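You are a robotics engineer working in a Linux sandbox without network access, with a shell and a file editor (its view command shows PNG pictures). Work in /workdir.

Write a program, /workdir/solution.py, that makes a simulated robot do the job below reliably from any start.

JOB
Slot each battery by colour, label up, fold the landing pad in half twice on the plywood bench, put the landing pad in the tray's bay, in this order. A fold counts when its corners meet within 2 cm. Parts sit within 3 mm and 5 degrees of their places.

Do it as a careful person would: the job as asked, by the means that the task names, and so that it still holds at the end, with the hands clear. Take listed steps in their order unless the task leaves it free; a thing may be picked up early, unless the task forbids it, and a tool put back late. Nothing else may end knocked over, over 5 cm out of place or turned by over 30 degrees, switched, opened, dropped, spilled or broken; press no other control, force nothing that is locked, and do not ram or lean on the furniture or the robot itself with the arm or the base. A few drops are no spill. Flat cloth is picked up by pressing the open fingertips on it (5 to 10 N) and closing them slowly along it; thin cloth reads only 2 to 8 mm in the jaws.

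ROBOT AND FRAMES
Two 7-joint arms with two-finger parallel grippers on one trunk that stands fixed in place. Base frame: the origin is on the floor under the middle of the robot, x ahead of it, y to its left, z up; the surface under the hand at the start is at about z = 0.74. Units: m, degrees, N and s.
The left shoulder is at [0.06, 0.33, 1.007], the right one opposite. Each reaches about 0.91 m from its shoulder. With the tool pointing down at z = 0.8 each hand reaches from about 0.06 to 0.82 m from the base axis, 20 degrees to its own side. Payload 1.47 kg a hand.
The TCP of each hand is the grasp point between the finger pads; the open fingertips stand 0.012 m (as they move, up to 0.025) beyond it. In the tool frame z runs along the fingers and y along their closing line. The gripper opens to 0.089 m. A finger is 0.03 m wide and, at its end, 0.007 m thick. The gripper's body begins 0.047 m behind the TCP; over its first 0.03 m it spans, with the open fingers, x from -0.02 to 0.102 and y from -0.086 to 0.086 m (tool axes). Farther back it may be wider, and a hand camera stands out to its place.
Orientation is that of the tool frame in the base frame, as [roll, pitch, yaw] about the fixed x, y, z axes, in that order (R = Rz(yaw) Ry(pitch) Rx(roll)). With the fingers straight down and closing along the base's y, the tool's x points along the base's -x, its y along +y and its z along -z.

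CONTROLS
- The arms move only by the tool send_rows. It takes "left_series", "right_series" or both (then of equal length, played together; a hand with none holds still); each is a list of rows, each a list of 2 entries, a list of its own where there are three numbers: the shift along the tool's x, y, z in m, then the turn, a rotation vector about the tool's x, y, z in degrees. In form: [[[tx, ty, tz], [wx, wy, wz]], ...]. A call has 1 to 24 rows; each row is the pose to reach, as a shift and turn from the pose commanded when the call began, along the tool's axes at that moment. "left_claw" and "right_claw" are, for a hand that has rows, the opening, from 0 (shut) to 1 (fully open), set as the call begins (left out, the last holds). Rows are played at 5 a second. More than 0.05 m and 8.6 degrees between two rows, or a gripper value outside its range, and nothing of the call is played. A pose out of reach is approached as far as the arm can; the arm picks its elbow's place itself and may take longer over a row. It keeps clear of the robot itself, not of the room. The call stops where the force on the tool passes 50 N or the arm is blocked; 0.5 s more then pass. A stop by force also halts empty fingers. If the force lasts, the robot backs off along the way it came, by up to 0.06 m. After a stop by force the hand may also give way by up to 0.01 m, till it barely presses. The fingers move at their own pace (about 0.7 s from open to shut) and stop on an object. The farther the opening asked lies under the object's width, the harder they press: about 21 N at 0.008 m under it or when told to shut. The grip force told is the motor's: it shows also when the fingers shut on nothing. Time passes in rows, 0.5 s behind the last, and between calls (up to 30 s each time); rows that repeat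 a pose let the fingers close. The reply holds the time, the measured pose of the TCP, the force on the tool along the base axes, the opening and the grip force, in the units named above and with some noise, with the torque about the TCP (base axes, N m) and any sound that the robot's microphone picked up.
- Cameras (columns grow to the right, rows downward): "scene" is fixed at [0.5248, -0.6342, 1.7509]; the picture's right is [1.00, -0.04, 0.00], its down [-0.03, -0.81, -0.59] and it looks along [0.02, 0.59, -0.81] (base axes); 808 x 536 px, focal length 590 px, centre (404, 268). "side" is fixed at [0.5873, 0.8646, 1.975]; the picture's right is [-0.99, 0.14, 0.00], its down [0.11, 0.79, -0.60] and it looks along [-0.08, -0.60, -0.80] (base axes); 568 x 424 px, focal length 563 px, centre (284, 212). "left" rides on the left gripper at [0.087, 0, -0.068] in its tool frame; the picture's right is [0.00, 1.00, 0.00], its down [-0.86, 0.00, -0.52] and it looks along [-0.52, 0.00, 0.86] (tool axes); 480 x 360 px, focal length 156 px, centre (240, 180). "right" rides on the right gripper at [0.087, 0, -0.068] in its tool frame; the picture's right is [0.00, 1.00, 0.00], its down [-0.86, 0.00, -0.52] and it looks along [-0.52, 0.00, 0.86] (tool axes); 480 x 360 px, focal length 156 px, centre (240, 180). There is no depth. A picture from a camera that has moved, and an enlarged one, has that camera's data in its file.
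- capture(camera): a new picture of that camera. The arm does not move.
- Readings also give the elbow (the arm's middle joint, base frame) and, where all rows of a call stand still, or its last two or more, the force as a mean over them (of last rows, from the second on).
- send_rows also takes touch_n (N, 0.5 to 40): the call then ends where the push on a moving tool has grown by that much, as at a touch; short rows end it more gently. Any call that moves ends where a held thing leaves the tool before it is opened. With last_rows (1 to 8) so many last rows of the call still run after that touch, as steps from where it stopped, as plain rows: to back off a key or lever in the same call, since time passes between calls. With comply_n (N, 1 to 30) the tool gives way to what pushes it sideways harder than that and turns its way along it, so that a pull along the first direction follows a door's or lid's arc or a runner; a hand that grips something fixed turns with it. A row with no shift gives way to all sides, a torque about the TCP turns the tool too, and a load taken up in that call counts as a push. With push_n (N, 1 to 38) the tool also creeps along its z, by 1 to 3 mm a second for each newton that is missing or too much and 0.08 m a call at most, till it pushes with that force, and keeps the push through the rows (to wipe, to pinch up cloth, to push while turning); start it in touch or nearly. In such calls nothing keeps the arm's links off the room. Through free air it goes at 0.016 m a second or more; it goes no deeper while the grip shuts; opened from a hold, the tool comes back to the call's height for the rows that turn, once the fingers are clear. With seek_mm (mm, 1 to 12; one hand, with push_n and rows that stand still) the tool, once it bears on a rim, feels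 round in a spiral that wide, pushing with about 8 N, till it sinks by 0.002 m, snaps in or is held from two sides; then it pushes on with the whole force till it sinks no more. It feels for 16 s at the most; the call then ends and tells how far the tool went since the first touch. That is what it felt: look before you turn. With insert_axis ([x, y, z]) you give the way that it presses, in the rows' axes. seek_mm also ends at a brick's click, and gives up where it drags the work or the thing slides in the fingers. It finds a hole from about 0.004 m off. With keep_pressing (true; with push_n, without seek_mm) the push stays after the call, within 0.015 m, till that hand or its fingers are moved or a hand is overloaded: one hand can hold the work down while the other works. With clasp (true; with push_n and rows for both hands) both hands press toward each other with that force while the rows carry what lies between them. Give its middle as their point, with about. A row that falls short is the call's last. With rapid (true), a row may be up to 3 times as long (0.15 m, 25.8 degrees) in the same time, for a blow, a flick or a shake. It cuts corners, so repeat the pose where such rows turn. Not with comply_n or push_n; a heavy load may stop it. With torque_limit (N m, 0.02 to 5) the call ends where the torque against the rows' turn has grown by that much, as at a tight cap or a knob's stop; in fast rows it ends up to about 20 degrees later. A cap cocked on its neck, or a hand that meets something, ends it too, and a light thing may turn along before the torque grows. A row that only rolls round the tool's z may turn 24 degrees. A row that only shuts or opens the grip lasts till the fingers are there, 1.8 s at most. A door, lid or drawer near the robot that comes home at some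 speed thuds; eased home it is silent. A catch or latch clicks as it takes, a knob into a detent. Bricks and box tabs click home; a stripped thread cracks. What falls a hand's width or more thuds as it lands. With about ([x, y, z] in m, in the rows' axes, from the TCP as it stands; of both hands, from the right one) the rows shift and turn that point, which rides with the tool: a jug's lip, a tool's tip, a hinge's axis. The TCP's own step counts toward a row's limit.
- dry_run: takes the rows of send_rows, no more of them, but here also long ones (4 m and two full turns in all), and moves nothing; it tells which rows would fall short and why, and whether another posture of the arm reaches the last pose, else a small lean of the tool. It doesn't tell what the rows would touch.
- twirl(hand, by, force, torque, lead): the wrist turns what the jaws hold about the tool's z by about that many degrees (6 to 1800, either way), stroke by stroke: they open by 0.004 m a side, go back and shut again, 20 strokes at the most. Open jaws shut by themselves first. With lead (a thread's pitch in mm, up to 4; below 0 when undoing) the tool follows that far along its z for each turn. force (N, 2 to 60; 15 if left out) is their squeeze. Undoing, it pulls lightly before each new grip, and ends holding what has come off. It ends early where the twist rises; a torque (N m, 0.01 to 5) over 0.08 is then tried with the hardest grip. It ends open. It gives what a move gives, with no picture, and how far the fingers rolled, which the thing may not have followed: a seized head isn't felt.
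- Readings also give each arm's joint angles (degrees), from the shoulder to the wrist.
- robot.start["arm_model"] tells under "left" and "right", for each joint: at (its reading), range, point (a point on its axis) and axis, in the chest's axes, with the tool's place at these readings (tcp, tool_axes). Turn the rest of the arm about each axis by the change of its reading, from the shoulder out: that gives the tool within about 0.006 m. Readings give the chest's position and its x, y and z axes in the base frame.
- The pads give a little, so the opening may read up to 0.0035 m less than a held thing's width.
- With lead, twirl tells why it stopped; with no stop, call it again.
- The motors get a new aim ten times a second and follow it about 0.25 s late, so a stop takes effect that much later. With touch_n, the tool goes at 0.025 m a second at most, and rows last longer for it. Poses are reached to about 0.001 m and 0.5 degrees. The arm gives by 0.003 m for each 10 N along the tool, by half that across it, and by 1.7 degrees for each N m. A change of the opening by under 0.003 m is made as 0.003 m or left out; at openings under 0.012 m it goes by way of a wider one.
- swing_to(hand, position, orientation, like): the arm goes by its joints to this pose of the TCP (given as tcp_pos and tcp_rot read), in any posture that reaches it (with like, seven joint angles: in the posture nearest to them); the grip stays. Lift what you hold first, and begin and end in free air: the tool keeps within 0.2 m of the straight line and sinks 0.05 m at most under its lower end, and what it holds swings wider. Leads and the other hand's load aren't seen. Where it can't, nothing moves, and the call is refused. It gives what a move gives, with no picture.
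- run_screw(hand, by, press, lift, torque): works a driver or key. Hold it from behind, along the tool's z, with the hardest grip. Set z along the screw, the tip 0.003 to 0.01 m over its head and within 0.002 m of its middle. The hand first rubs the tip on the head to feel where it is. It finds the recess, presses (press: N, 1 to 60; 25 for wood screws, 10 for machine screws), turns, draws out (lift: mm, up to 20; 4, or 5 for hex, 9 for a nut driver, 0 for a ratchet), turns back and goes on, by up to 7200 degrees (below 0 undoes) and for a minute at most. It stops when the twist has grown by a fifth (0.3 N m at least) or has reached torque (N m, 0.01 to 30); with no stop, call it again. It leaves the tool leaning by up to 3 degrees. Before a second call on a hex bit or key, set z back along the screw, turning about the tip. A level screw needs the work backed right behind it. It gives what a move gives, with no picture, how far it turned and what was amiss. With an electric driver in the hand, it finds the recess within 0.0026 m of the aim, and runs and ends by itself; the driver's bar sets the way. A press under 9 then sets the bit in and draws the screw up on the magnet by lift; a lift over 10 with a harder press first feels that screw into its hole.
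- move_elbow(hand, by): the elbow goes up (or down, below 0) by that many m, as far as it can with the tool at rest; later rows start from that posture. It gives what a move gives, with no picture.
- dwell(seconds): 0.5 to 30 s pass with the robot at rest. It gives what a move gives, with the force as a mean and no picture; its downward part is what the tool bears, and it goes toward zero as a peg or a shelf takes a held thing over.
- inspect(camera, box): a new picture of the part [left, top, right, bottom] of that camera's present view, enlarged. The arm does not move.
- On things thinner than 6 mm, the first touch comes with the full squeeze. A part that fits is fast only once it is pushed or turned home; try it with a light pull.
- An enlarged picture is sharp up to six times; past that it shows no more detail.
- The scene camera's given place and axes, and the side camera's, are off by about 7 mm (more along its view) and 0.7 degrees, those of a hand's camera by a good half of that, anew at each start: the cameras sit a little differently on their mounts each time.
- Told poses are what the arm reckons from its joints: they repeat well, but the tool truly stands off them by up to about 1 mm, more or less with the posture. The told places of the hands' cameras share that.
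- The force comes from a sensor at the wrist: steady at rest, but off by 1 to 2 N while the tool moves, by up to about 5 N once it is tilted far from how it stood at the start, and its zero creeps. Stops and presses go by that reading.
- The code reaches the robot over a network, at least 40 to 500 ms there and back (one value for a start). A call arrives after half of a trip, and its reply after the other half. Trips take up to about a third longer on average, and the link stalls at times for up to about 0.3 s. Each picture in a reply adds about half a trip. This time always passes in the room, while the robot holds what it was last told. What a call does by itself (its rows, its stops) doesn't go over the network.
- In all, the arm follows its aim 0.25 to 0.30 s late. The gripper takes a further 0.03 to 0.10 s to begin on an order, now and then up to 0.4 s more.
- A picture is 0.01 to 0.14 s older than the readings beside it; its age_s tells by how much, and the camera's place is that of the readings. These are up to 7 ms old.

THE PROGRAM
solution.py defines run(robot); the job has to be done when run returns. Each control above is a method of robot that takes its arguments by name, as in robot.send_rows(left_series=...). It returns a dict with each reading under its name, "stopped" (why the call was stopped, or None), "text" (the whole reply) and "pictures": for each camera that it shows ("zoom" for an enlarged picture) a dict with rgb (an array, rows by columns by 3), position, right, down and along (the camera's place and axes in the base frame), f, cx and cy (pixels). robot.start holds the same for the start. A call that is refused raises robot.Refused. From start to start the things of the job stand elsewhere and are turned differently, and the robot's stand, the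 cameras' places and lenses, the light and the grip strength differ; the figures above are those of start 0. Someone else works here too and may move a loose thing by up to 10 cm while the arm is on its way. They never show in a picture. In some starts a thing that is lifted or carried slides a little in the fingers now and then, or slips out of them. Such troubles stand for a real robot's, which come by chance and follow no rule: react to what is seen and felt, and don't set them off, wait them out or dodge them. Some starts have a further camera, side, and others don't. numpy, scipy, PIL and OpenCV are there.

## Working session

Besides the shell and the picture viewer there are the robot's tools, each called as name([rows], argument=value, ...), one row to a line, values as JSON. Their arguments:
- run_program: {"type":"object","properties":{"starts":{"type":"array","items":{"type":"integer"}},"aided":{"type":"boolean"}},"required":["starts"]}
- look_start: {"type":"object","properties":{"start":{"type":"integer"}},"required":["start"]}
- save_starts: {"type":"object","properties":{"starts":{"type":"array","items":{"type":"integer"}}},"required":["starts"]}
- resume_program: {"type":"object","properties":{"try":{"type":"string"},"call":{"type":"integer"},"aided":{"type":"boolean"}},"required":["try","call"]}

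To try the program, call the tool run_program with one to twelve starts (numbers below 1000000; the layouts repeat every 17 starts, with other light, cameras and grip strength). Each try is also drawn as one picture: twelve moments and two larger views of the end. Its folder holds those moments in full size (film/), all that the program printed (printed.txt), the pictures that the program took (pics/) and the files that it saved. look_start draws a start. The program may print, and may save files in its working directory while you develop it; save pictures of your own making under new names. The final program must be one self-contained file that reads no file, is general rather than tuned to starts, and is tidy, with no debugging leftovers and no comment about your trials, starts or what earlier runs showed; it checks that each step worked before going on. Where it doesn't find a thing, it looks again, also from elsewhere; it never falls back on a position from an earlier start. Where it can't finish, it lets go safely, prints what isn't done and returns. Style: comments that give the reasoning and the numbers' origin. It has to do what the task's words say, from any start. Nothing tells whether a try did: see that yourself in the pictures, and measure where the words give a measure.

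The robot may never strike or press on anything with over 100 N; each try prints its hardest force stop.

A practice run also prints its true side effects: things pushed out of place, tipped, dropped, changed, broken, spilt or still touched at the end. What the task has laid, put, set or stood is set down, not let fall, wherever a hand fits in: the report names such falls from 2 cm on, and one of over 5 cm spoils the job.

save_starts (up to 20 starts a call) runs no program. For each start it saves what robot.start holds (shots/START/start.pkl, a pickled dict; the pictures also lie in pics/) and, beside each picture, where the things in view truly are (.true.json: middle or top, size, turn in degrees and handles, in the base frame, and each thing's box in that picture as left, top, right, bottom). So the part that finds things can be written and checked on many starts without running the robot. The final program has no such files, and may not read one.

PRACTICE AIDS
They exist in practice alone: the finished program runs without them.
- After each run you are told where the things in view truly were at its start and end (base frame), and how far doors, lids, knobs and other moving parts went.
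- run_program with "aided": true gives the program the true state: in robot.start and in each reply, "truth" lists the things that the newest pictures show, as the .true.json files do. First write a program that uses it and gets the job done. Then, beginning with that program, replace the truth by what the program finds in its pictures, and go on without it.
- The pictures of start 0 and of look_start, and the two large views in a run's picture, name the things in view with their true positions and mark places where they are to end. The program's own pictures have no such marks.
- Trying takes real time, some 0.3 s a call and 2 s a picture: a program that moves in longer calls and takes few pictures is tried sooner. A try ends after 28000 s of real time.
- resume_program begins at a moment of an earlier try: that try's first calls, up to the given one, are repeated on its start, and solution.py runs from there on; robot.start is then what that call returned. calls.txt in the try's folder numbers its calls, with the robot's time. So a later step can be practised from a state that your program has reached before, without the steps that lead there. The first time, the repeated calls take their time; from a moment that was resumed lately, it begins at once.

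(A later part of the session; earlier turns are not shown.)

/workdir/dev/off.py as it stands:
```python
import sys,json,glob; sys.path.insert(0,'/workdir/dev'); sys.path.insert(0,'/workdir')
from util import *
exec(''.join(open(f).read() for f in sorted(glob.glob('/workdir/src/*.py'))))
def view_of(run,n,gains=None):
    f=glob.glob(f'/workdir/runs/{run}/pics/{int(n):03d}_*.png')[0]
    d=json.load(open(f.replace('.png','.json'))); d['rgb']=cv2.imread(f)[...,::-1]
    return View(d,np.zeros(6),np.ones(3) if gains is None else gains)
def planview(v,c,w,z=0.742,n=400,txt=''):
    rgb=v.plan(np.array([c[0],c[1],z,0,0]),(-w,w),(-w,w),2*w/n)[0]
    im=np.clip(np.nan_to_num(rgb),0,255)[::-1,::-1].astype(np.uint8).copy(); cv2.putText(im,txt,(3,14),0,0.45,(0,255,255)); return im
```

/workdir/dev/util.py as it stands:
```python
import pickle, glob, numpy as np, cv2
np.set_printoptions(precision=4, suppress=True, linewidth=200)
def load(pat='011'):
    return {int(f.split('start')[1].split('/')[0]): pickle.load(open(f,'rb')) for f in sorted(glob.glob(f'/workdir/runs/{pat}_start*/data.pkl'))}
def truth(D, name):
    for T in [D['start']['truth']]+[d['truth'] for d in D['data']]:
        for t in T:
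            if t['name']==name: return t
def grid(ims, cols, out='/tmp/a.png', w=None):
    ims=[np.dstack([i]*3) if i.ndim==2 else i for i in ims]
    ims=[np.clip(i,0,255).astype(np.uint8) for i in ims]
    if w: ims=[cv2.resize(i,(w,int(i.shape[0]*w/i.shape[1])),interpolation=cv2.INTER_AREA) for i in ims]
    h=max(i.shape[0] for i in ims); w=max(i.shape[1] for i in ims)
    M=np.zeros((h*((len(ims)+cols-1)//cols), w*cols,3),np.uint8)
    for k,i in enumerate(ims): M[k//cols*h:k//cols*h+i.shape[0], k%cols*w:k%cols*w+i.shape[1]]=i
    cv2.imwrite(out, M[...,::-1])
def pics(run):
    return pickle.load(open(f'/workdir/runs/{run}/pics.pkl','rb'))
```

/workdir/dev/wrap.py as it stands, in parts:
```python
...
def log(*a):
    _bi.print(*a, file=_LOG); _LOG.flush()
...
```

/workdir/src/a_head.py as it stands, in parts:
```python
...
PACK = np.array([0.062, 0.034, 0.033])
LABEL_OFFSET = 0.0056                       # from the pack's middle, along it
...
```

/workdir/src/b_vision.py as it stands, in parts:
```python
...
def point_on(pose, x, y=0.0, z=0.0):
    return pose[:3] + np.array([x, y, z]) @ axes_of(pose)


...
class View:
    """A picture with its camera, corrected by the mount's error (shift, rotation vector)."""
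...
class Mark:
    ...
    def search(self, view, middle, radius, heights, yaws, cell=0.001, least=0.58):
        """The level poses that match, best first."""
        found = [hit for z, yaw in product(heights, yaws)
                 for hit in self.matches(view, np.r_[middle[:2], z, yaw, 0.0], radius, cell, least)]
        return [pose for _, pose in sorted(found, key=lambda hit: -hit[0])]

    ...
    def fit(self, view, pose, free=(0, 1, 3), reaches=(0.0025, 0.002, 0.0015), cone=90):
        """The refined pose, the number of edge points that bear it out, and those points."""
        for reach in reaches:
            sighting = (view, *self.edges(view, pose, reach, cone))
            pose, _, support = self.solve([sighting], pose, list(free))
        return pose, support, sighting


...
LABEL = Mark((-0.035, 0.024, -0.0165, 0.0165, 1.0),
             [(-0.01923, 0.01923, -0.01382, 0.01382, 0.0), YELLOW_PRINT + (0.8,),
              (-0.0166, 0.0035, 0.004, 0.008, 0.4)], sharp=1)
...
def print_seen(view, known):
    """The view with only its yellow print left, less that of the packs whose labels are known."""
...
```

run_program(starts=[0,1,2,3], aided=true)

```text
start 0: the program ran to its end; ended at 1235 s after 629 calls; force stops 0; side effects: none; picture: runs/094_start0/film.png
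truly, at the start (base frame, m): green flight pack middle [0.62, -0.113, 0.756], turned -98.0 degrees; pink flight pack middle [0.568, -0.027, 0.756], turned -95.0 degrees; white flight pack middle [0.541, -0.11, 0.756], turned -74.0 degrees; blue flight pack middle [0.662, 0.009, 0.756], turned -113.0 degrees; landing pad middle [0.728, 0.26, 0.741], its own corners [[0.603, 0.454, 0.741], [0.539, 0.133, 0.741], [0.864, 0.073, 0.741], [0.789, 0.272, 0.741]], 88% lying open; plywood bench top [0.625, -0.225, 0.74], turned -90.0 degrees; tray's bay top [0.714, -0.35, 0.744], turned -90.0 degrees; grey field tray middle [0.67, -0.35, 0.758], turned -90.0 degrees
truly, at the end (base frame, m): green flight pack middle [0.62, -0.113, 0.756], turned -98.0 degrees; pink flight pack middle [0.535, -0.313, 0.779], turned -90.0 degrees; white flight pack middle [0.537, -0.388, 0.772], turned -90.0 degrees; blue flight pack middle [0.662, 0.009, 0.756], turned -113.0 degrees; landing pad middle [0.728, 0.26, 0.741], its own corners [[0.603, 0.454, 0.741], [0.539, 0.133, 0.741], [0.864, 0.073, 0.741], [0.789, 0.272, 0.741]], 88% lying open; plywood bench top [0.625, -0.225, 0.74], turned -90.0 degrees; tray's bay top [0.714, -0.35, 0.744], turned -90.0 degrees; grey field tray middle [0.67, -0.35, 0.758], turned -90.0 degrees; white lead middle [0.6, 0.635, 0.742]; white plug middle [0.698, 0.595, 0.746], turned -90.0 degrees
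51, in slot_packs
    raise Unfinished(f"{len(todo)} of the packs aren't in their slots")
<run_path>.Unfinished: 3 of the packs aren't in their slots

start 1: the program ran to its end; ended at 910 s after 545 calls; force stops 0; side effects: none; picture: runs/094_start1/film.png
truly, at the start (base frame, m): green flight pack middle [0.621, -0.187, 0.756], turned -103.0 degrees; pink flight pack middle [0.532, -0.118, 0.756], turned -58.0 degrees; white flight pack middle [0.527, -0.215, 0.756], turned -88.0 degrees; blue flight pack middle [0.633, -0.063, 0.756], turned -109.0 degrees; landing pad middle [0.607, 0.151, 0.741], its own corners [[0.469, 0.334, 0.741], [0.428, 0.01, 0.741], [0.757, -0.026, 0.741], [0.668, 0.167, 0.741]], 88% lying open; plywood bench top [0.625, -0.325, 0.74], turned -90.0 degrees; tray's bay top [0.714, -0.45, 0.744], turned -90.0 degrees; grey field tray middle [0.67, -0.45, 0.758], turned -90.0 degrees
truly, at the end (base frame, m): green flight pack middle [0.621, -0.187, 0.756], turned -103.0 degrees; pink flight pack middle [0.452, -0.414, 0.757], turned -75.0 degrees; white flight pack middle [0.537, -0.487, 0.772], turned -90.0 degrees; blue flight pack middle [0.633, -0.063, 0.756], turned -109.0 degrees; landing pad middle [0.607, 0.151, 0.741], its own corners [[0.469, 0.334, 0.741], [0.428, 0.01, 0.741], [0.757, -0.026, 0.741], [0.668, 0.167, 0.741]], 88% lying open; plywood bench top [0.625, -0.325, 0.74], turned -90.0 degrees; tray's bay top [0.714, -0.45, 0.744], turned -90.0 degrees; grey field tray middle [0.67, -0.45, 0.758], turned -90.0 degrees; white plug middle [0.698, 0.495, 0.746], turned -90.0 degrees
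51, in slot_packs
    raise Unfinished(f"{len(todo)} of the packs aren't in their slots")
<run_path>.Unfinished: 3 of the packs aren't in their slots

start 2: the program ran to its end; ended at 537 s after 352 calls; force stops 0; side effects: none; picture: runs/094_start2/film.png
truly, at the start (base frame, m): green flight pack middle [0.625, -0.108, 0.756], turned -74.0 degrees; pink flight pack middle [0.543, 0.014, 0.756], turned -91.0 degrees; white flight pack middle [0.549, -0.097, 0.756], turned -73.0 degrees; blue flight pack middle [0.615, 0.042, 0.756], turned -106.0 degrees; landing pad middle [0.62, 0.303, 0.741], its own corners [[0.458, 0.467, 0.741], [0.461, 0.14, 0.741], [0.791, 0.148, 0.741], [0.677, 0.327, 0.741]], 88% lying open; plywood bench top [0.625, -0.225, 0.74], turned -90.0 degrees; tray's bay top [0.714, -0.35, 0.744], turned -90.0 degrees; grey field tray middle [0.67, -0.35, 0.758], turned -90.0 degrees
truly, at the end (base frame, m): green flight pack middle [0.625, -0.108, 0.756], turned -74.0 degrees; pink flight pack middle [0.538, -0.314, 0.772], turned -90.0 degrees; white flight pack middle [0.537, -0.388, 0.772], turned -90.0 degrees; blue flight pack middle [0.432, -0.462, 0.756], turned -90.0 degrees; landing pad middle [0.62, 0.303, 0.741], its own corners [[0.458, 0.467, 0.741], [0.461, 0.14, 0.741], [0.791, 0.148, 0.741], [0.677, 0.327, 0.741]], 88% lying open; plywood bench top [0.625, -0.225, 0.74], turned -90.0 degrees; tray's bay top [0.714, -0.35, 0.744], turned -90.0 degrees; grey field tray middle [0.67, -0.35, 0.758], turned -90.0 degrees; white lead middle [0.6, 0.635, 0.742]; white plug middle [0.698, 0.595, 0.746], turned -90.0 degrees
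51, in slot_packs
    raise Unfinished(f"{len(todo)} of the packs aren't in their slots")
<run_path>.Unfinished: 2 of the packs aren't in their slots

start 3: the program ran to its end; ended at 709 s after 473 calls; force stops 0; side effects: none; picture: runs/094_start3/film.png
truly, at the start (base frame, m): green flight pack middle [0.614, -0.195, 0.756], turned -85.0 degrees; pink flight pack middle [0.533, -0.056, 0.757], turned -74.0 degrees; white flight pack middle [0.551, -0.185, 0.756], turned -79.0 degrees; blue flight pack middle [0.621, -0.062, 0.756], turned -89.0 degrees; landing pad middle [0.607, 0.132, 0.741], its own corners [[0.43, 0.278, 0.741], [0.464, -0.048, 0.741], [0.796, -0.003, 0.741], [0.66, 0.16, 0.741]], 89% lying open; plywood bench top [0.625, -0.325, 0.74], turned -90.0 degrees; tray's bay top [0.714, -0.45, 0.744], turned -90.0 degrees
truly, at the end (base frame, m): green flight pack middle [0.462, -0.343, 0.757], turned -89.0 degrees; pink flight pack middle [0.538, -0.414, 0.772], turned -90.0 degrees; white flight pack middle [0.538, -0.488, 0.772], turned -90.0 degrees; blue flight pack middle [0.621, -0.062, 0.756], turned -89.0 degrees; landing pad middle [0.607, 0.132, 0.741], its own corners [[0.43, 0.278, 0.741], [0.465, -0.048, 0.741], [0.796, -0.003, 0.741], [0.66, 0.16, 0.741]], 89% lying open; plywood bench top [0.625, -0.325, 0.74], turned -90.0 degrees; tray's bay top [0.714, -0.45, 0.744], turned -90.0 degrees; grey field tray middle [0.67, -0.45, 0.758], turned -90.0 degrees; white lead middle [0.6, 0.535, 0.742]; yellow lead middle [0.6, 0.68, 0.742]; white plug middle [0.698, 0.495, 0.746], turned -90.0 degrees; white plug middle [0.698, 0.575, 0.746], turned -90.0 degrees
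51, in slot_packs
    raise Unfinished(f"{len(todo)} of the packs aren't in their slots")
<run_path>.Unfinished: 2 of the packs aren't in their slots
```

```bash
cd /workdir && for s in 0 1 2 3; do echo "== $s"; grep -E "@@|>> (take|carry|bring|is_sl|look_cl)" runs/094_start$s/log.txt | cut -c1-130 | sed 's/  */ /g' | tr '\n' '|' | cut -c1-2600; echo; done
```

```text
== 0
 >> look_closely [ 0.5432 -0.1157 0.773 286.059 0. ]| >> is_slotted False| >> take True|@@ DROP 2 -0.024 ([464, -387, 757], -86.0, 90)| >> carry_and_insert False| >> look_closely None| >> look_closely None|@@ tumbled ([464, -388, 756], [274.0, -0.0, 90.0])|@@ again ([413, -379, 757], -86.0, 90)| >> look_closely None| >> look_closely None|@@ tumbled ([413, -380, 756], [275.0, 0.0, 90.0])|@@ again ([380, -380, 756], 90.0, 0)| >> look_closely [ 0.3808 -0.3749 0.773 90.3793 0. ]| >> is_slotted False| >> take True| >> carry_and_insert False| >> look_closely [ 0.433 -0.3937 0.773 270.5837 0. ]| >> is_slotted False| >> take True| >> carry_and_insert True| >> look_closely [ 0.538 -0.3936 0.7889 269.628 0.1016]| >> is_slotted True| >> look_closely [ 0.5683 -0.0328 0.773 264.8176 0. ]| >> is_slotted False| >> take True|@@ DROP 1 0.017 ([535, -313, 779], -90.0, 42)| >> carry_and_insert False| >> look_closely None| >> look_closely None|@@ tumbled None|@@ again ([535, -313, 779], -90.0, 42)| >> look_closely None| >> look_closely None|@@ tumbled None|@@ again ([535, -313, 779], -90.0, 42)| >> look_closely None| >> look_closely None|@@ tumbled None|@@ again ([535, -313, 779], -90.0, 42)| >> look_closely None| >> look_closely None|@@ tumbled None|@@ again ([535, -313, 779], -90.0, 42)| >> look_closely None| >> look_closely None|@@ tumbled None|@@ again ([535, -313, 779], -90.0, 42)| >> look_closely None| >> look_closely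 None|@@ tumbled None|@@ again ([535, -313, 779], -90.0, 42)| >> look_closely None| >> look_closely None|@@ tumbled None|@@ again ([535, -313, 779], -90.0, 42)| >> look_closely None| >> look_closely None|@@ tumbled None|@@ again ([535, -313, 779], -90.0, 42)|

== 1
 >> look_closely [ 0.5268 -0.2197 0.773 272.103 0. ]| >> is_slotted False| >> take False| >> look_closely None| >> look_closely [ 0.4558 -0.1583 0.773 270.3326 0. ]|@@ again ([456, -154, 756], -90.0, 0)| >> look_closely [ 0.4555 -0.1583 0.773 270.3202 0. ]| >> is_slotted False| >> take True|@@ DROP 2 -0.003 ([506, -481, 790], -93.0, 11)| >> carry_and_insert False| >> look_closely [ 0.5077 -0.4766 0.8045 267.7533 -2.4262]| >> is_slotted False| >> take True| >> bring_nearer [ 0.4102 -0.2992 0.773 267.7533 -2.4262]| >> look_closely [ 0.41 -0.291 0.773 268.0482 0. ]| >> is_slotted False| >> take True| >> carry_and_insert True| >> look_closely [ 0.5369 -0.4918 0.789 269.8879 -0.023 ]| >> is_slotted True| >> look_closely [ 0.5347 -0.1223 0.773 301.9919 0. ]| >> is_slotted False| >> take True|@@ DROP 1 -0.024 ([452, -414, 757], -75.0, 90)| >> carry_and_insert False| >> look_closely None| >> look_closely None|@@ tumbled None|@@ again ([452, -414, 757], -75.0, 90)| >> look_closely None| >> look_closely None|@@ tumbled None|@@ again ([452, -414, 757], -75.0, 90)| >> look_closely None| >> look_closely None|@@ tumbled None|@@ again ([452, -414, 757], -75.0, 90)| >> look_closely None| >> look_closely None|@@ tumbled None|@@ again ([452, -414, 757], -75.0, 90)| >> look_closely None| >> look_closely None|@@ tumbled None|@@ again ([452, -414, 757], -75.0, 90)| >> look_closely None| >> look_closely None|@@ tumbled None|@@ again ([452, -414, 757], -75.0, 90)| >> look_closely None| >> look_closely None|@@ tumbled None|@@ again ([452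, -414, 757], -75.0, 90)| >> look_closely None| >> look_closely None|@@ tumbled None|@@ again ([452, -414, 757], -75.0, 90)|

== 2
 >> look_closely [ 0.5426 0.0075 0.773 268.7526 0. ]| >> is_slotted False| >> take True|@@ DROP 1 0.011 ([516, -314, 787], -89.0, 0)| >> carry_and_insert False| >> look_closely [ 0.5161 -0.3209 0.8031 270.9928 0.0564]| >> is_slotted False| >> take True| >> carry_and_insert True| >> look_closely [ 0.5378 -0.3204 0.7877 269.972 0.2162]| >> is_slotted True| >> look_closely [ 0.5505 -0.1029 0.773 287.6226 0. ]| >> is_slotted False| >> take True|@@ DROP 2 -0.029 ([446, -389, 757], -90.0, 90)| >> carry_and_insert False| >> look_closely None| >> look_closely None|@@ tumbled ([445, -390, 756], [270.0, -0.0, 90.0])|@@ again ([377, -391, 756], 90.0, 0)| >> look_closely [ 0.3767 -0.385 0.773 90.0426 0. ]| >> is_slotted False| >> take True| >> carry_and_insert False| >> look_closely [ 0.4315 -0.3923 0.773 270.5327 0. ]| >> is_slotted False| >> take True| >> carry_and_insert True| >> look_closely [ 0.5369 -0.3948 0.7872 269.9716 0.2053]| >> is_slotted True| >> look_closely [ 0.6131 0.0361 0.773 253.9495 0. ]| >> is_slotted False| >> take False| >> look_closely [ 0.6135 0.0356 0.773 253.8956 0. ]| >> is_slotted False| >> take True|@@ DROP 3 -0.019 ([471, -460, 757], -90.0, 90)| >> carry_and_insert False| >> look_closely None| >> look_closely None|@@ tumbled ([470, -461, 755], [270.0, 0.0, 88.0])|@@ again ([375, -462, 756], 90.0, 0)| >> look_closely [ 0.3744 -0.4571 0.773 90.3352 0. ]| >> is_slotted False| >> take True| >> carry_and_insert False| >> look_closely [ 0.4277 -0.4695 0.773 279.3268 0. ]| >> is_slotted False| >> take True| >> carry_and_insert False| >> look_closely [ 0.4305 -0.4691 0.773 270.59 0. ]| >> is_slotted False| >> take True| >> carry_and_insert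 False| >> look_closely [ 0.4304 -0.4691 0.773 270.2043 0. ]| >> is_slotted False| >> take True| >> carry_and_insert False| >> look_closely [ 0.4304 -0.4694 0.773 270.1905 0. ]| >> is_slotted False| >> take True| >> carry_and_insert False|

== 3
 >> look_closely [ 0.536 -0.0613 0.773 286.4733 0. ]| >> is_slotted False| >> take True|@@ DROP 1 -0.003 ([506, -417, 790], -85.0, 11)| >> carry_and_insert False| >> look_closely [ 0.511 -0.4247 0.8037 275.4904 -0.8407]| >> is_slotted False| >> take True| >> carry_and_insert False| >> look_closely [ 0.4346 -0.4165 0.773 270.0977 0. ]| >> is_slotted False| >> take True| >> carry_and_insert True| >> look_closely [ 0.5395 -0.4195 0.7888 270.6164 -0.1492]| >> is_slotted True| >> look_closely [ 0.5534 -0.1902 0.773 281.2717 0. ]| >> is_slotted False| >> take False| >> look_closely None| >> look_closely [ 0.5481 -0.1287 0.773 280.9668 0. ]|@@ again ([545, -124, 756], -79.0, 0)| >> look_closely [ 0.548 -0.1292 0.773 280.8 0. ]| >> is_slotted False| >> take True|@@ DROP 2 0.024 ([538, -487, 778], -90.0, 33)| >> carry_and_insert False| >> look_closely None| >> look_closely None|@@ tumbled ([540, -489, 777], [270.0, -0.0, -33.0])|@@ again ([393, -490, 756], -90.0, 0)| >> look_closely [ 0.3947 -0.4951 0.773 270.1949 0. ]| >> is_slotted False| >> take True| >> carry_and_insert True| >> look_closely [ 0.5392 -0.4935 0.7886 270.4749 -0.2609]| >> is_slotted True| >> look_closely [ 0.616 -0.2006 0.773 275.5602 0. ]| >> is_slotted False| >> take True|@@ DROP 0 -0.019 ([462, -343, 757], -89.0, 90)| >> carry_and_insert False| >> look_closely None| >> look_closely None|@@ tumbled None|@@ again ([462, -343, 757], -89.0, 90)| >> look_closely None| >> look_closely None|@@ tumbled None|@@ again ([462, -343, 757], -89.0, 90)| >> look_closely None| >> look_closely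 None|@@ tumbled None|@@ again ([462, -343, 757], -89.0, 90)| >> look_closely None| >> look_closely None|@@ tumbled None|@@ again ([462, -343, 757], -89.0, 90)| >> look_closely None| >> look_closely None|@@ tumbled None|@@ again ([462, -343, 757], -89.0, 90)|
```

```bash
cd /workdir && awk '/@@ tumbled/{c++} c==1' runs/094_start0/log.txt | cut -c1-230 | head -14; echo ....; awk '/@@ tumbled/{c++} c==2' runs/094_start2/log.txt | grep -v "capture\|inspect" | cut -c1-230 | sed -n '1,62p'
```

```text
@@ tumbled ([464, -388, 756], [274.0, -0.0, 90.0])
#99 190.6  [turn_label_up<find_again<find_again] {'right_claw': 0.78} r: [0.443, -0.4214, 0.8542] [-179.9, -0.1, 31.5] F[-0.2, 0.1, 0.2] w0.0685/0.1  
#100 196.1  [turn_label_up<find_again<find_again] {'right_claw': 0.78} r: [0.4642, -0.3859, 0.8115] [179.9, 0.0, -175.8] F[0.0, 0.5, -0.1] w0.0685/0.0  
#101 198.7  [turn_label_up<find_again<find_again] {'touch_n': 4} r: [0.4642, -0.3876, 0.7758] [179.9, 0.1, -176.0] F[-0.3, -0.1, 0.3] w0.0685/0.0  
#102 200.3  [set_opening<turn_label_up<find_again<find_again<DEV] {'right_claw': 0.0} r: [0.4641, -0.3876, 0.7758] [179.9, 0.1, -176.0] F[-0.2, -0.2, 0.3] w0.0/17.4  
#103 201.9  [set_opening<let_go<turn_label_up<find_again<find_again] {'right_claw': 0.78} r: [0.4632, -0.3873, 0.776] [179.9, 0.1, -175.5] F[0.0, 0.3, 0.2] w0.0692/0.1  
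#104 203.2  [let_go<turn_label_up<find_again<find_again] {} r: [0.4636, -0.3873, 0.85] [179.9, 0.1, -175.8] F[-0.3, 0.2, 0.3] w0.0692/0.1  
#105 capture {'camera': 'right'} [state<find_again<DEV]
@@ again ([413, -379, 757], -86.0, 90)
#106 207.4  [refind_tray<DEV] {} r: [0.4866, -0.338, 0.9213] [-179.7, 0.2, 89.8] F[0.0, -0.1, 0.2] w0.0692/0.0  
#107 capture {'camera': 'right'} [look<refind_tray<DEV]
#108 inspect {'camera': 'right', 'box': [65, 0, 455, 293]} [look<refind_tray<DEV]
     fit S [ 0.0238  0.0312  0.     -0.1096  0.    ] 48
  >> refind_tray Tray[ 0.5068 -0.3507  0.77    0.054   0.    ]
....
@@ tumbled ([470, -461, 755], [270.0, 0.0, 88.0])
#259 410.8  [turn_label_up<find_again<find_again] {'right_claw': 0.78} r: [0.4482, -0.493, 0.8547] [-179.8, 0.1, 33.0] F[0.3, 0.1, 0.1] w0.0683/0.1  
#260 415.9  [turn_label_up<find_again<find_again] {'right_claw': 0.78} r: [0.4709, -0.4606, 0.8111] [179.6, 0.1, 180.0] F[0.8, -0.1, 0.7] w0.0683/0.0  
#261 418.9  [turn_label_up<find_again<find_again] {'touch_n': 4} r: [0.4704, -0.4611, 0.7759] [179.7, 0.1, 179.9] F[0.2, 0.0, 0.1] w0.0683/0.1  
#262 420.6  [set_opening<turn_label_up<find_again<find_again<DEV] {'right_claw': 0.0} r: [0.4703, -0.4609, 0.7759] [179.6, 0.1, 179.9] F[0.4, 0.0, 0.1] w0.0619/27.9  
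#263 426.0  [turn_label_up<find_again<find_again] {} r: [0.3927, -0.4611, 0.8205] [-179.9, 0.0, 48.6] F[0.3, 0.1, -1.1] w0.0619/27.8  
#264 430.1  [turn_label_up<find_again<find_again] {} r: [0.3745, -0.4619, 0.7956] [179.9, -58.2, 0.4] F[-0.2, -2.8, -1.4] w0.0619/27.7  
#265 431.9  [turn_label_up<find_again<find_again] {'touch_n': 3} r: [0.3749, -0.4616, 0.7807] [179.9, -58.2, 0.3] F[-0.2, -2.7, -1.5] w0.0619/27.6  
#266 432.9  [set_opening<let_go<turn_label_up<find_again<find_again] {'right_claw': 0.82} r: [0.3749, -0.4614, 0.7808] [179.9, -58.2, -0.1] F[-0.1, -2.7, -0.4] w0.0731/0.1  
#267 433.9  [let_go<turn_label_up<find_again<find_again] {} r: [0.3746, -0.4611, 0.8498] [180.0, -58.0, -0.3] F[-0.2, -3.1, -0.2] w0.0731/0.0  
@@ again ([375, -462, 756], 90.0, 0)
#269 437.9  [refind_tray<DEV] {} r: [0.4859, -0.3392, 0.9217] [-179.7, -0.1, 89.6] F[0.5, -0.2, 0.2] w0.0731/0.1  
     fit S [-0.5944 -0.1453  0.     -0.1482  0.    ] 40
  >> refind_tray Tray[ 0.5056 -0.3515  0.77    0.144   0.    ]
#272 440.4  [look_closely] {'right_claw': 0.54} r: [0.3747, -0.467, 0.8497] [-179.9, -0.3, 90.1] F[0.9, 0.2, 0.1] w0.0483/0.2  
     fit L [-0.275  -0.6314 -0.7652  2.3157 -0.1134] 16
     fit L [0.0065 0.4347 0.     0.0195 0.    ] 16
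  >> look_closely [ 0.3744 -0.4571  0.773  90.3352  0.    ]
  >> is_slotted False
  >> choose_grip (0, (right, [  0.3744  -0.4627   0.782  -89.6648   0.       0.    ], 0.0340))
#275 442.4  [take] {'right_claw': 0.54} r: [0.3743, -0.4629, 0.8117] [-179.7, -0.2, 90.0] F[0.1, 0.4, 0.4] w0.0483/0.1  
#276 444.5  [take<DEV] {'touch_n': 4} r: [0.3747, -0.4628, 0.7813] [-179.8, -0.2, 90.0] F[0.5, 0.2, 0.5] w0.0483/0.1  
#277 445.5  [set_opening<take<DEV] {'right_claw': 0.0} r: [0.3748, -0.4628, 0.7813] [-179.9, -0.1, 90.4] F[0.5, 0.3, 0.4] w0.034/27.2  
  >> take True
#278 451.1  [carry_and_insert<carry_and_insert] {} r: [0.4224, -0.4629, 0.8241] [179.9, 0.2, -62.0] F[0.3, 0.2, -0.6] w0.034/27.7  
#279 452.6  [carry_and_insert<carry_and_insert] {} r: [0.4263, -0.4634, 0.824] [-179.9, 0.0, -80.8] F[0.1, 0.0, -1.1] w0.034/28.2  
     fit L [-0.4352 -2.8124  0.      0.      0.    ] 11
  >> carry_and_insert False
#282 455.7  [set_down<DEV] {'touch_n': 3} r: [0.4274, -0.4636, 0.7816] [-179.9, 0.0, -80.7] F[0.1, -0.5, 0.8] w0.034/28.1 STOP row 10 (right hand): the force on the tool changed by as much as 
#283 456.7  [set_opening<let_go<set_down<DEV] {'right_claw': 0.51} r: [0.4274, -0.4636, 0.7816] [-179.9, 0.0, -80.7] F[0.4, -0.1, 0.5] w0.0452/0.0  
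#284 457.7  [let_go<set_down<DEV] {} r: [0.4253, -0.464, 0.8496] [-179.8, -0.1, -80.7] F[0.3, 0.2, 0.3] w0.0452/0.2  
#285 463.4  [refind_tray<DEV] {} r: [0.4833, -0.3432, 0.9188] [179.8, -0.2, 82.9] F[-0.1, 0.2, 0.0] w0.0452/0.2  
#286 464.2  [refind_tray<DEV] {} r: [0.4853, -0.3388, 0.9218] [179.9, -0.2, 90.0] F[0.3, -0.3, 0.3] w0.0452/0.1  
     fit S [0.1828 0.1099 0.     0.0638 0.    ] 39
  >> refind_tray Tray[ 0.5058 -0.3514  0.77    0.2078  0.    ]
#289 466.8  [look_closely] {'right_claw': 0.54} r: [0.4254, -0.463, 0.8499] [-179.9, -0.1, 99.1] F[0.0, 0.0, 0.5] w0.0483/0.0  
     fit L [ 0.3808  0.0379 -0.6296 -0.7055  0.1608] 16
     fit L [-0.0729  0.4471  0.      0.0323  0.    ] 16
  >> look_closely [  0.4277  -0.4695   0.773  279.3268   0.    ]
  >> is_slotted False
  >> choose_grip (0, (right, [  0.4268  -0.464    0.782  -80.6732   0.       0.    ], 0.0340))
#292 468.9  [take] {'right_claw': 0.54} r: [0.4265, -0.4638, 0.8123] [-179.9, 0.0, 99.0] F[0.4, -0.1, 0.4] w0.0483/0.1  
#293 470.9  [take<DEV] {'touch_n': 4} r: [0.4265, -0.464, 0.7825] [-179.9, 0.0, 99.1] F[0.1, -0.2, 0.3] w0.0483/0.0  
#294 472.2  [set_opening<take<DEV] {'right_claw': 0.0} r: [0.4265, -0.4639, 0.7826] [-179.9, 0.0, 99.1] F[0.4, -0.3, 0.2] w0.034/27.9  
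  >> take True
#295 473.8  [carry_and_insert<carry_and_insert] {} r: [0.4313, -0.4626, 0.8257] [-179.9, 0.1, 90.4] F[0.2, 0.0, -1.0] w0.034/28.6  
     fit L [-0.7209 -2.5567  0.      0.      0.    ] 9
  >> carry_and_insert False
#298 477.0  [set_down<DEV] {'touch_n': 3} r: [0.4309, -0.4636, 0.7826] [-179.9, 0.0, 90.3] F[0.5, -0.2, 0.7] w0.034/27.5 STOP row 11 (right hand): the force on the tool changed by as much as 
#299 478.1  [set_opening<let_go<set_down<DEV] {'right_claw': 0.51} r: [0.4304, -0.4624, 0.7826] [-179.9, 0.0, 90.4] F[0.5, -0.2, 0.7] w0.0452/0.2  
#300 479.9  [let_go<set_down<DEV] {} r: [0.4308, -0.462, 0.8497] [-179.9, 0.0, 90.4] F[0.2, 0.0, 0.1] w0.0452/0.0  
#301 481.4  [refind_tray<DEV] {} r: [0.485, -0.3377, 0.9218] [-180.0, 0.1, 89.9] F[0.2, -0.3, 0.4] w0.0452/0.0  
     fit S [-0.2677 -0.2023  0.     -0.1748  0.    ] 48
  >> refind_tray Tray[ 0.5055 -0.3516  0.77    0.033   0.    ]
#304 484.5  [look_closely] {'right_claw': 0.54} r: [0.4318, -0.4614, 0.8496] [179.9, -0.1, 90.0] F[0.1, 0.2, 0.5] w0.0483/0.0  
     fit L [ 0.1477  0.0302 -0.3461 -1.4143  0.1485] 16
     fit L [0.0065 0.2545 0.     0.0043 0.    ] 16
  >> look_closely [  0.4305  -0.4691   0.773  270.59     0.    ]
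  >> is_slotted False
  >> choose_grip (0, (right, [  0.4305  -0.4635   0.782  -89.41     0.       0.    ], 0.0340))
#307 486.5  [take] {'right_claw': 0.54} r: [0.4308, -0.4621, 0.8118] [180.0, -0.1, 90.5] F[0.1, 0.1, 0.4] w0.0483/0.1  
#308 488.7  [take<DEV] {'touch_n': 4} r: [0.4308, -0.4625, 0.7821] [179.9, -0.1, 90.5] F[0.1, 0.1, 0.5] w0.0483/0.1  
```

```bash
cd /workdir && cat > /tmp/t1.py <<'E'
exec(open('/workdir/dev/off.py').read())
def cases(run):
    P=pics(run); out=[]
    for n in sorted(-k for k in P if k<0):
        ks=[k for k in sorted(P) if 0<k<=n and 'find_tumbled' in P[k]['where']][-16:][1::2]
        a=P[-n]
        out.append(([View(P[k]['pic'],a['mount'],a['gains']) for k in ks],a))
    return out
if __name__=='__main__':
    C=[cases('094_start0')[2],cases('094_start1')[0],cases('094_start3')[1]]
    pickle.dump([([dict(rgb=v.rgb) for v in V],a) for V,a in C],open('/tmp/x.pkl','wb'))
    grid([v.rgb for V,a in C for v in V],4,w=360)
E
python /tmp/t1.py
```

```text
(no output)
```

View /tmp/a.png

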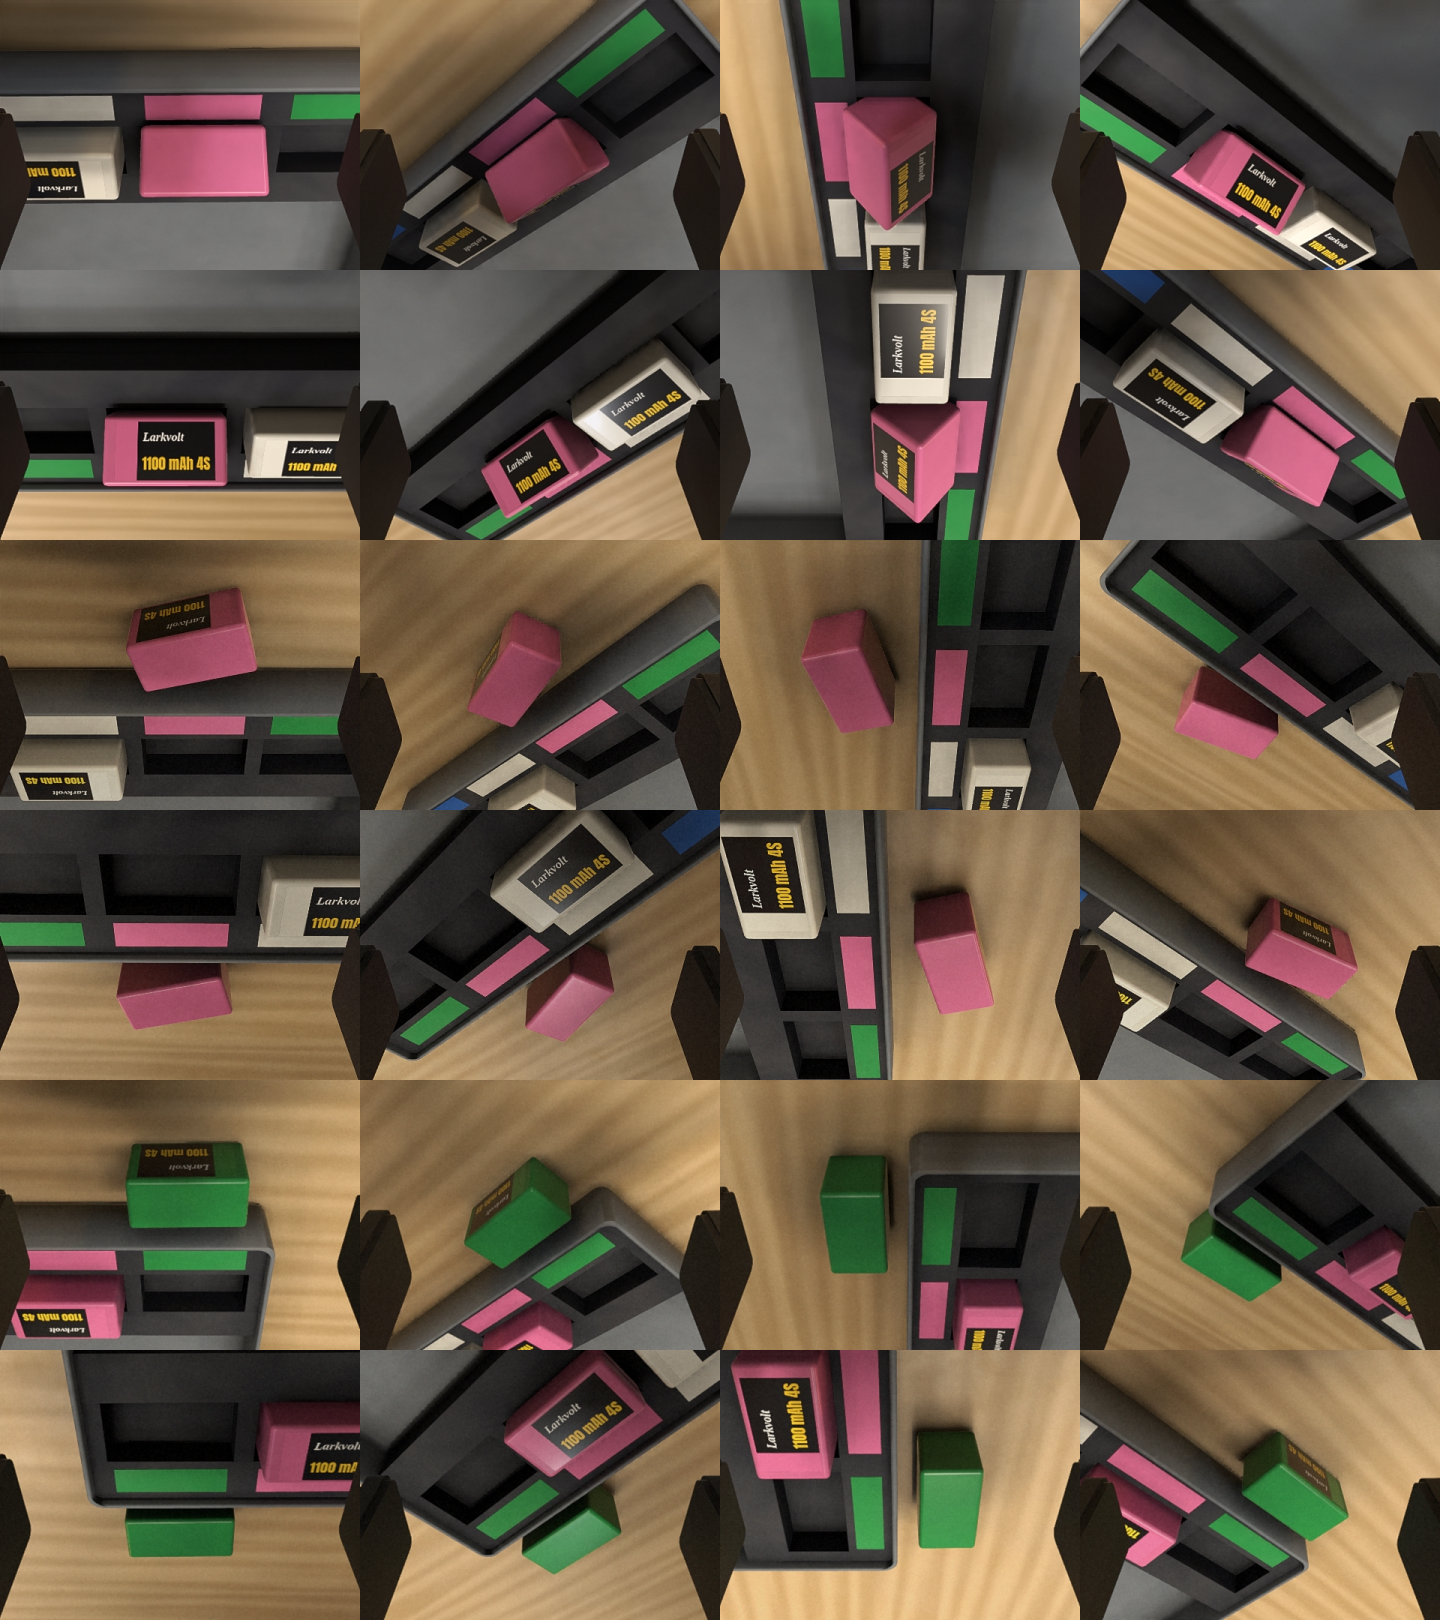

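```bash
cd /workdir && cat > /tmp/t2.py <<'E'
__name__='x'
exec(open('/tmp/t1.py').read())
C=[cases('094_start0')[2],cases('094_start1')[0],cases('094_start3')[1]]
ims=[]
for V,a in C:
    ms=[print_seen(v,a['known']) for v in V]
    print([int(m.rgb.sum()) for m in ms])
    for v,m in zip(V,ms):
        im=v.rgb.copy(); im[m.rgb>0]=(0,255,255); ims.append(im)
P=pics('094_start2')
ks=[k for k in sorted(P) if 278<k<330 and 'carry' in P[k]['where']][1::2][:2]+[k for k in sorted(P) if 302<k<307][1:2]+[k for k in sorted(P) if 0<k<258 and 'carry' in P[k]['where']][-1:]
print(ks)
grid([ims[i] for i in (3,4,5,6,8,9,15,16,17,23)]+[P[k]['pic']['rgb'] for k in ks],5,w=360)
E
python /tmp/t2.py; grep -A1 "carry_and_insert<" runs/094_start2/log.txt | grep "fit L" | tail; grep "fit L" runs/094_start2/log.txt | tail -8
```

```text
[1651, 3175, 2494, 926, 1258, 786, 558, 626]
[2018, 3039, 4426, 2843, 360, 349, 994, 1385]
[14079, 11652, 12273, 8512, 7068, 1112, 1895, 8350]
[281, 297, 305, 205]
     fit L [-0.203   0.3052  0.      0.      0.    ] 16
     fit L [-0.8902 -3.2128  0.      0.      0.    ] 8
     fit L [-0.7704  0.8926  0.      0.      0.    ] 10
     fit L [0.5362 0.4812 0.     0.     0.    ] 9
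     fit L [-0.4352 -2.8124  0.      0.      0.    ] 11
     fit L [-0.7209 -2.5567  0.      0.      0.    ] 9
     fit L [-0.678  -1.3991  0.      0.      0.    ] 9
     fit L [0.1039 1.5069 0.     0.     0.    ] 12
     fit L [-0.3536 -2.4154  0.      0.      0.    ] 10
     fit L [-0.3665 -2.0766  0.      0.      0.    ] 9
     fit L [-0.678  -1.3991  0.      0.      0.    ] 9
     fit L [0.1039 1.5069 0.     0.     0.    ] 12
     fit L [ 0.264  -0.1134 -0.3297 -1.7958  0.4224] 16
     fit L [-0.0008  0.2512  0.      0.0001  0.    ] 16
     fit L [-0.3536 -2.4154  0.      0.      0.    ] 10
     fit L [ 0.0519 -0.474  -0.4384 -1.839   0.3766] 16
     fit L [0.0004 0.3232 0.     0.0295 0.    ] 16
     fit L [-0.3665 -2.0766  0.      0.      0.    ] 9
```

View /tmp/a.png

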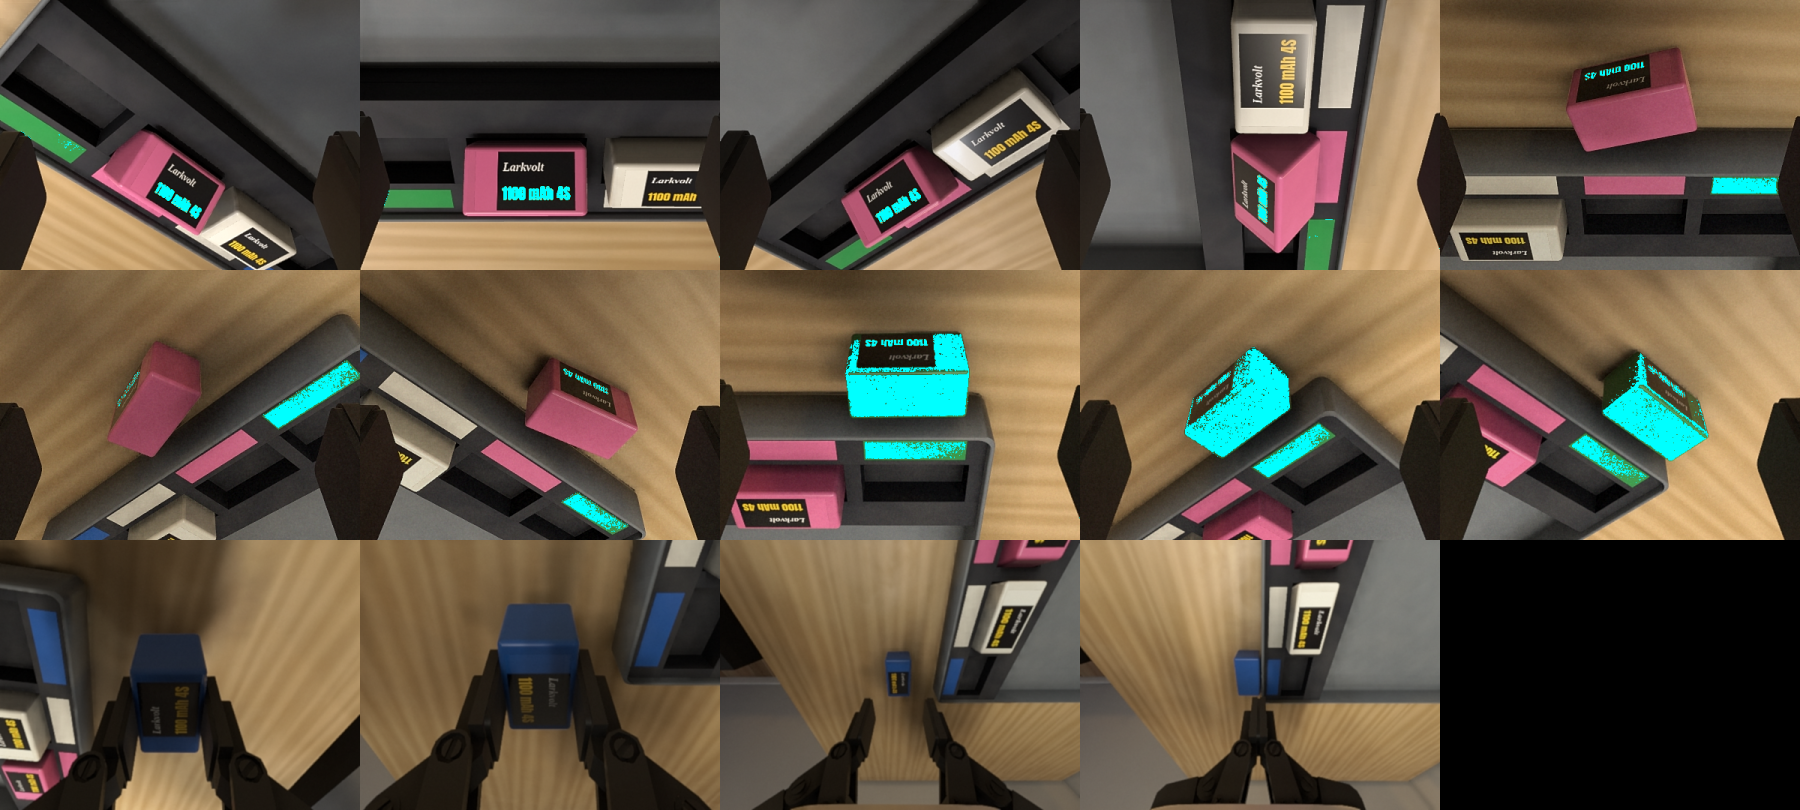

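```bash
cd /workdir && cat > /tmp/t3.py <<'E'
exec(open('/workdir/dev/off.py').read())
import re
P=pics('094_start2'); a=P[max(k for k in P if k<0)]
L=open('runs/094_start2/log.txt').read().split('\n')
ims=[]
for i,l in enumerate(L):
    m=re.match(r'#(\d+) inspect.*look<look<carry',l)
    if m:
        k=int(m.group(1)); v=View(P[k]['pic'],a['mount'],a['gains'])
        prev=[x for x in L[:i] if ' r: ' in x][-1]
        pos=np.array(eval(re.search(r' r: (\[.*?\])',prev).group(1)))
        t=min([t for t in P[k]['truth'] if 'pack' in t['name']],key=lambda t:np.linalg.norm(t['centre']-pos))
        lab=np.r_[t['centre'],t['yaw'],0.]; lab[2]+=PACK[2]/2; lab[:3]=point_on(lab,LABEL_OFFSET)
        p,s,(_,px,real)=LABEL.fit(v,lab,(0,1),(0.003,0.002,0.0015))
        print(k,t['name'][:5],(np.array(t['centre'])-pos)*1000,t['tilt'],L[i+1],'| from truth',(p-lab)[:2]*1000,s)
        im=np.clip(v.rgb*2.2,0,255).astype(np.uint8).copy()
        for q,r in zip(px,real): cv2.circle(im,tuple(np.int32(q)),2,(0,255,0) if r else (255,0,0),-1)
        ims.append(im[60:330,130:350])
grid(ims,6,w=300)
E
python /tmp/t3.py
```

```text
59 pink  [  0.3   1.4 -25.2] 0      fit L [-0.5582  0.6876  0.      0.      0.    ] 16 | from truth [-0.8561  0.0608] 15
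62 pink  [ -0.7   1.7 -25.5] 0      fit L [-0.203   0.3052  0.      0.      0.    ] 16 | from truth [-0.0436 -0.9265] 16
156 white [ -0.4   1.1 -25.1] 0      fit L [-0.8902 -3.2128  0.      0.      0.    ] 8 | from truth [ 0.1719 -4.5148] 8
172 white [  0.1  -0.1 -25.4] 0      fit L [-0.7704  0.8926  0.      0.      0.    ] 10 | from truth [-0.7252  0.5193] 14
175 white [ -0.3  -1.  -25.7] 0      fit L [0.5362 0.4812 0.     0.     0.    ] 9 | from truth [-0.1718  0.7515] 16
281 blue  [  0.7   0.4 -25. ] 0      fit L [-0.4352 -2.8124  0.      0.      0.    ] 11 | from truth [-1.127  -2.9851] 12
297 blue  [  0.7   0.6 -25.7] 0      fit L [-0.7209 -2.5567  0.      0.      0.    ] 9 | from truth [-1.4586 -2.0525] 11
312 blue  [  0.   -0.9 -25.6] 0      fit L [-0.678  -1.3991  0.      0.      0.    ] 9 | from truth [-0.6865 -1.449 ] 9
315 blue  [ -0.1   0.1 -25.8] 0      fit L [0.1039 1.5069 0.     0.     0.    ] 12 | from truth [-0.4872  0.1325] 12
331 blue  [  0.7   0.1 -25.8] 0      fit L [-0.3536 -2.4154  0.      0.      0.    ] 10 | from truth [-1.0946 -2.3414] 10
346 blue  [ -0.1   0.5 -26. ] 0      fit L [-0.3665 -2.0766  0.      0.      0.    ] 9 | from truth [-0.3251  0.0977] 12
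```

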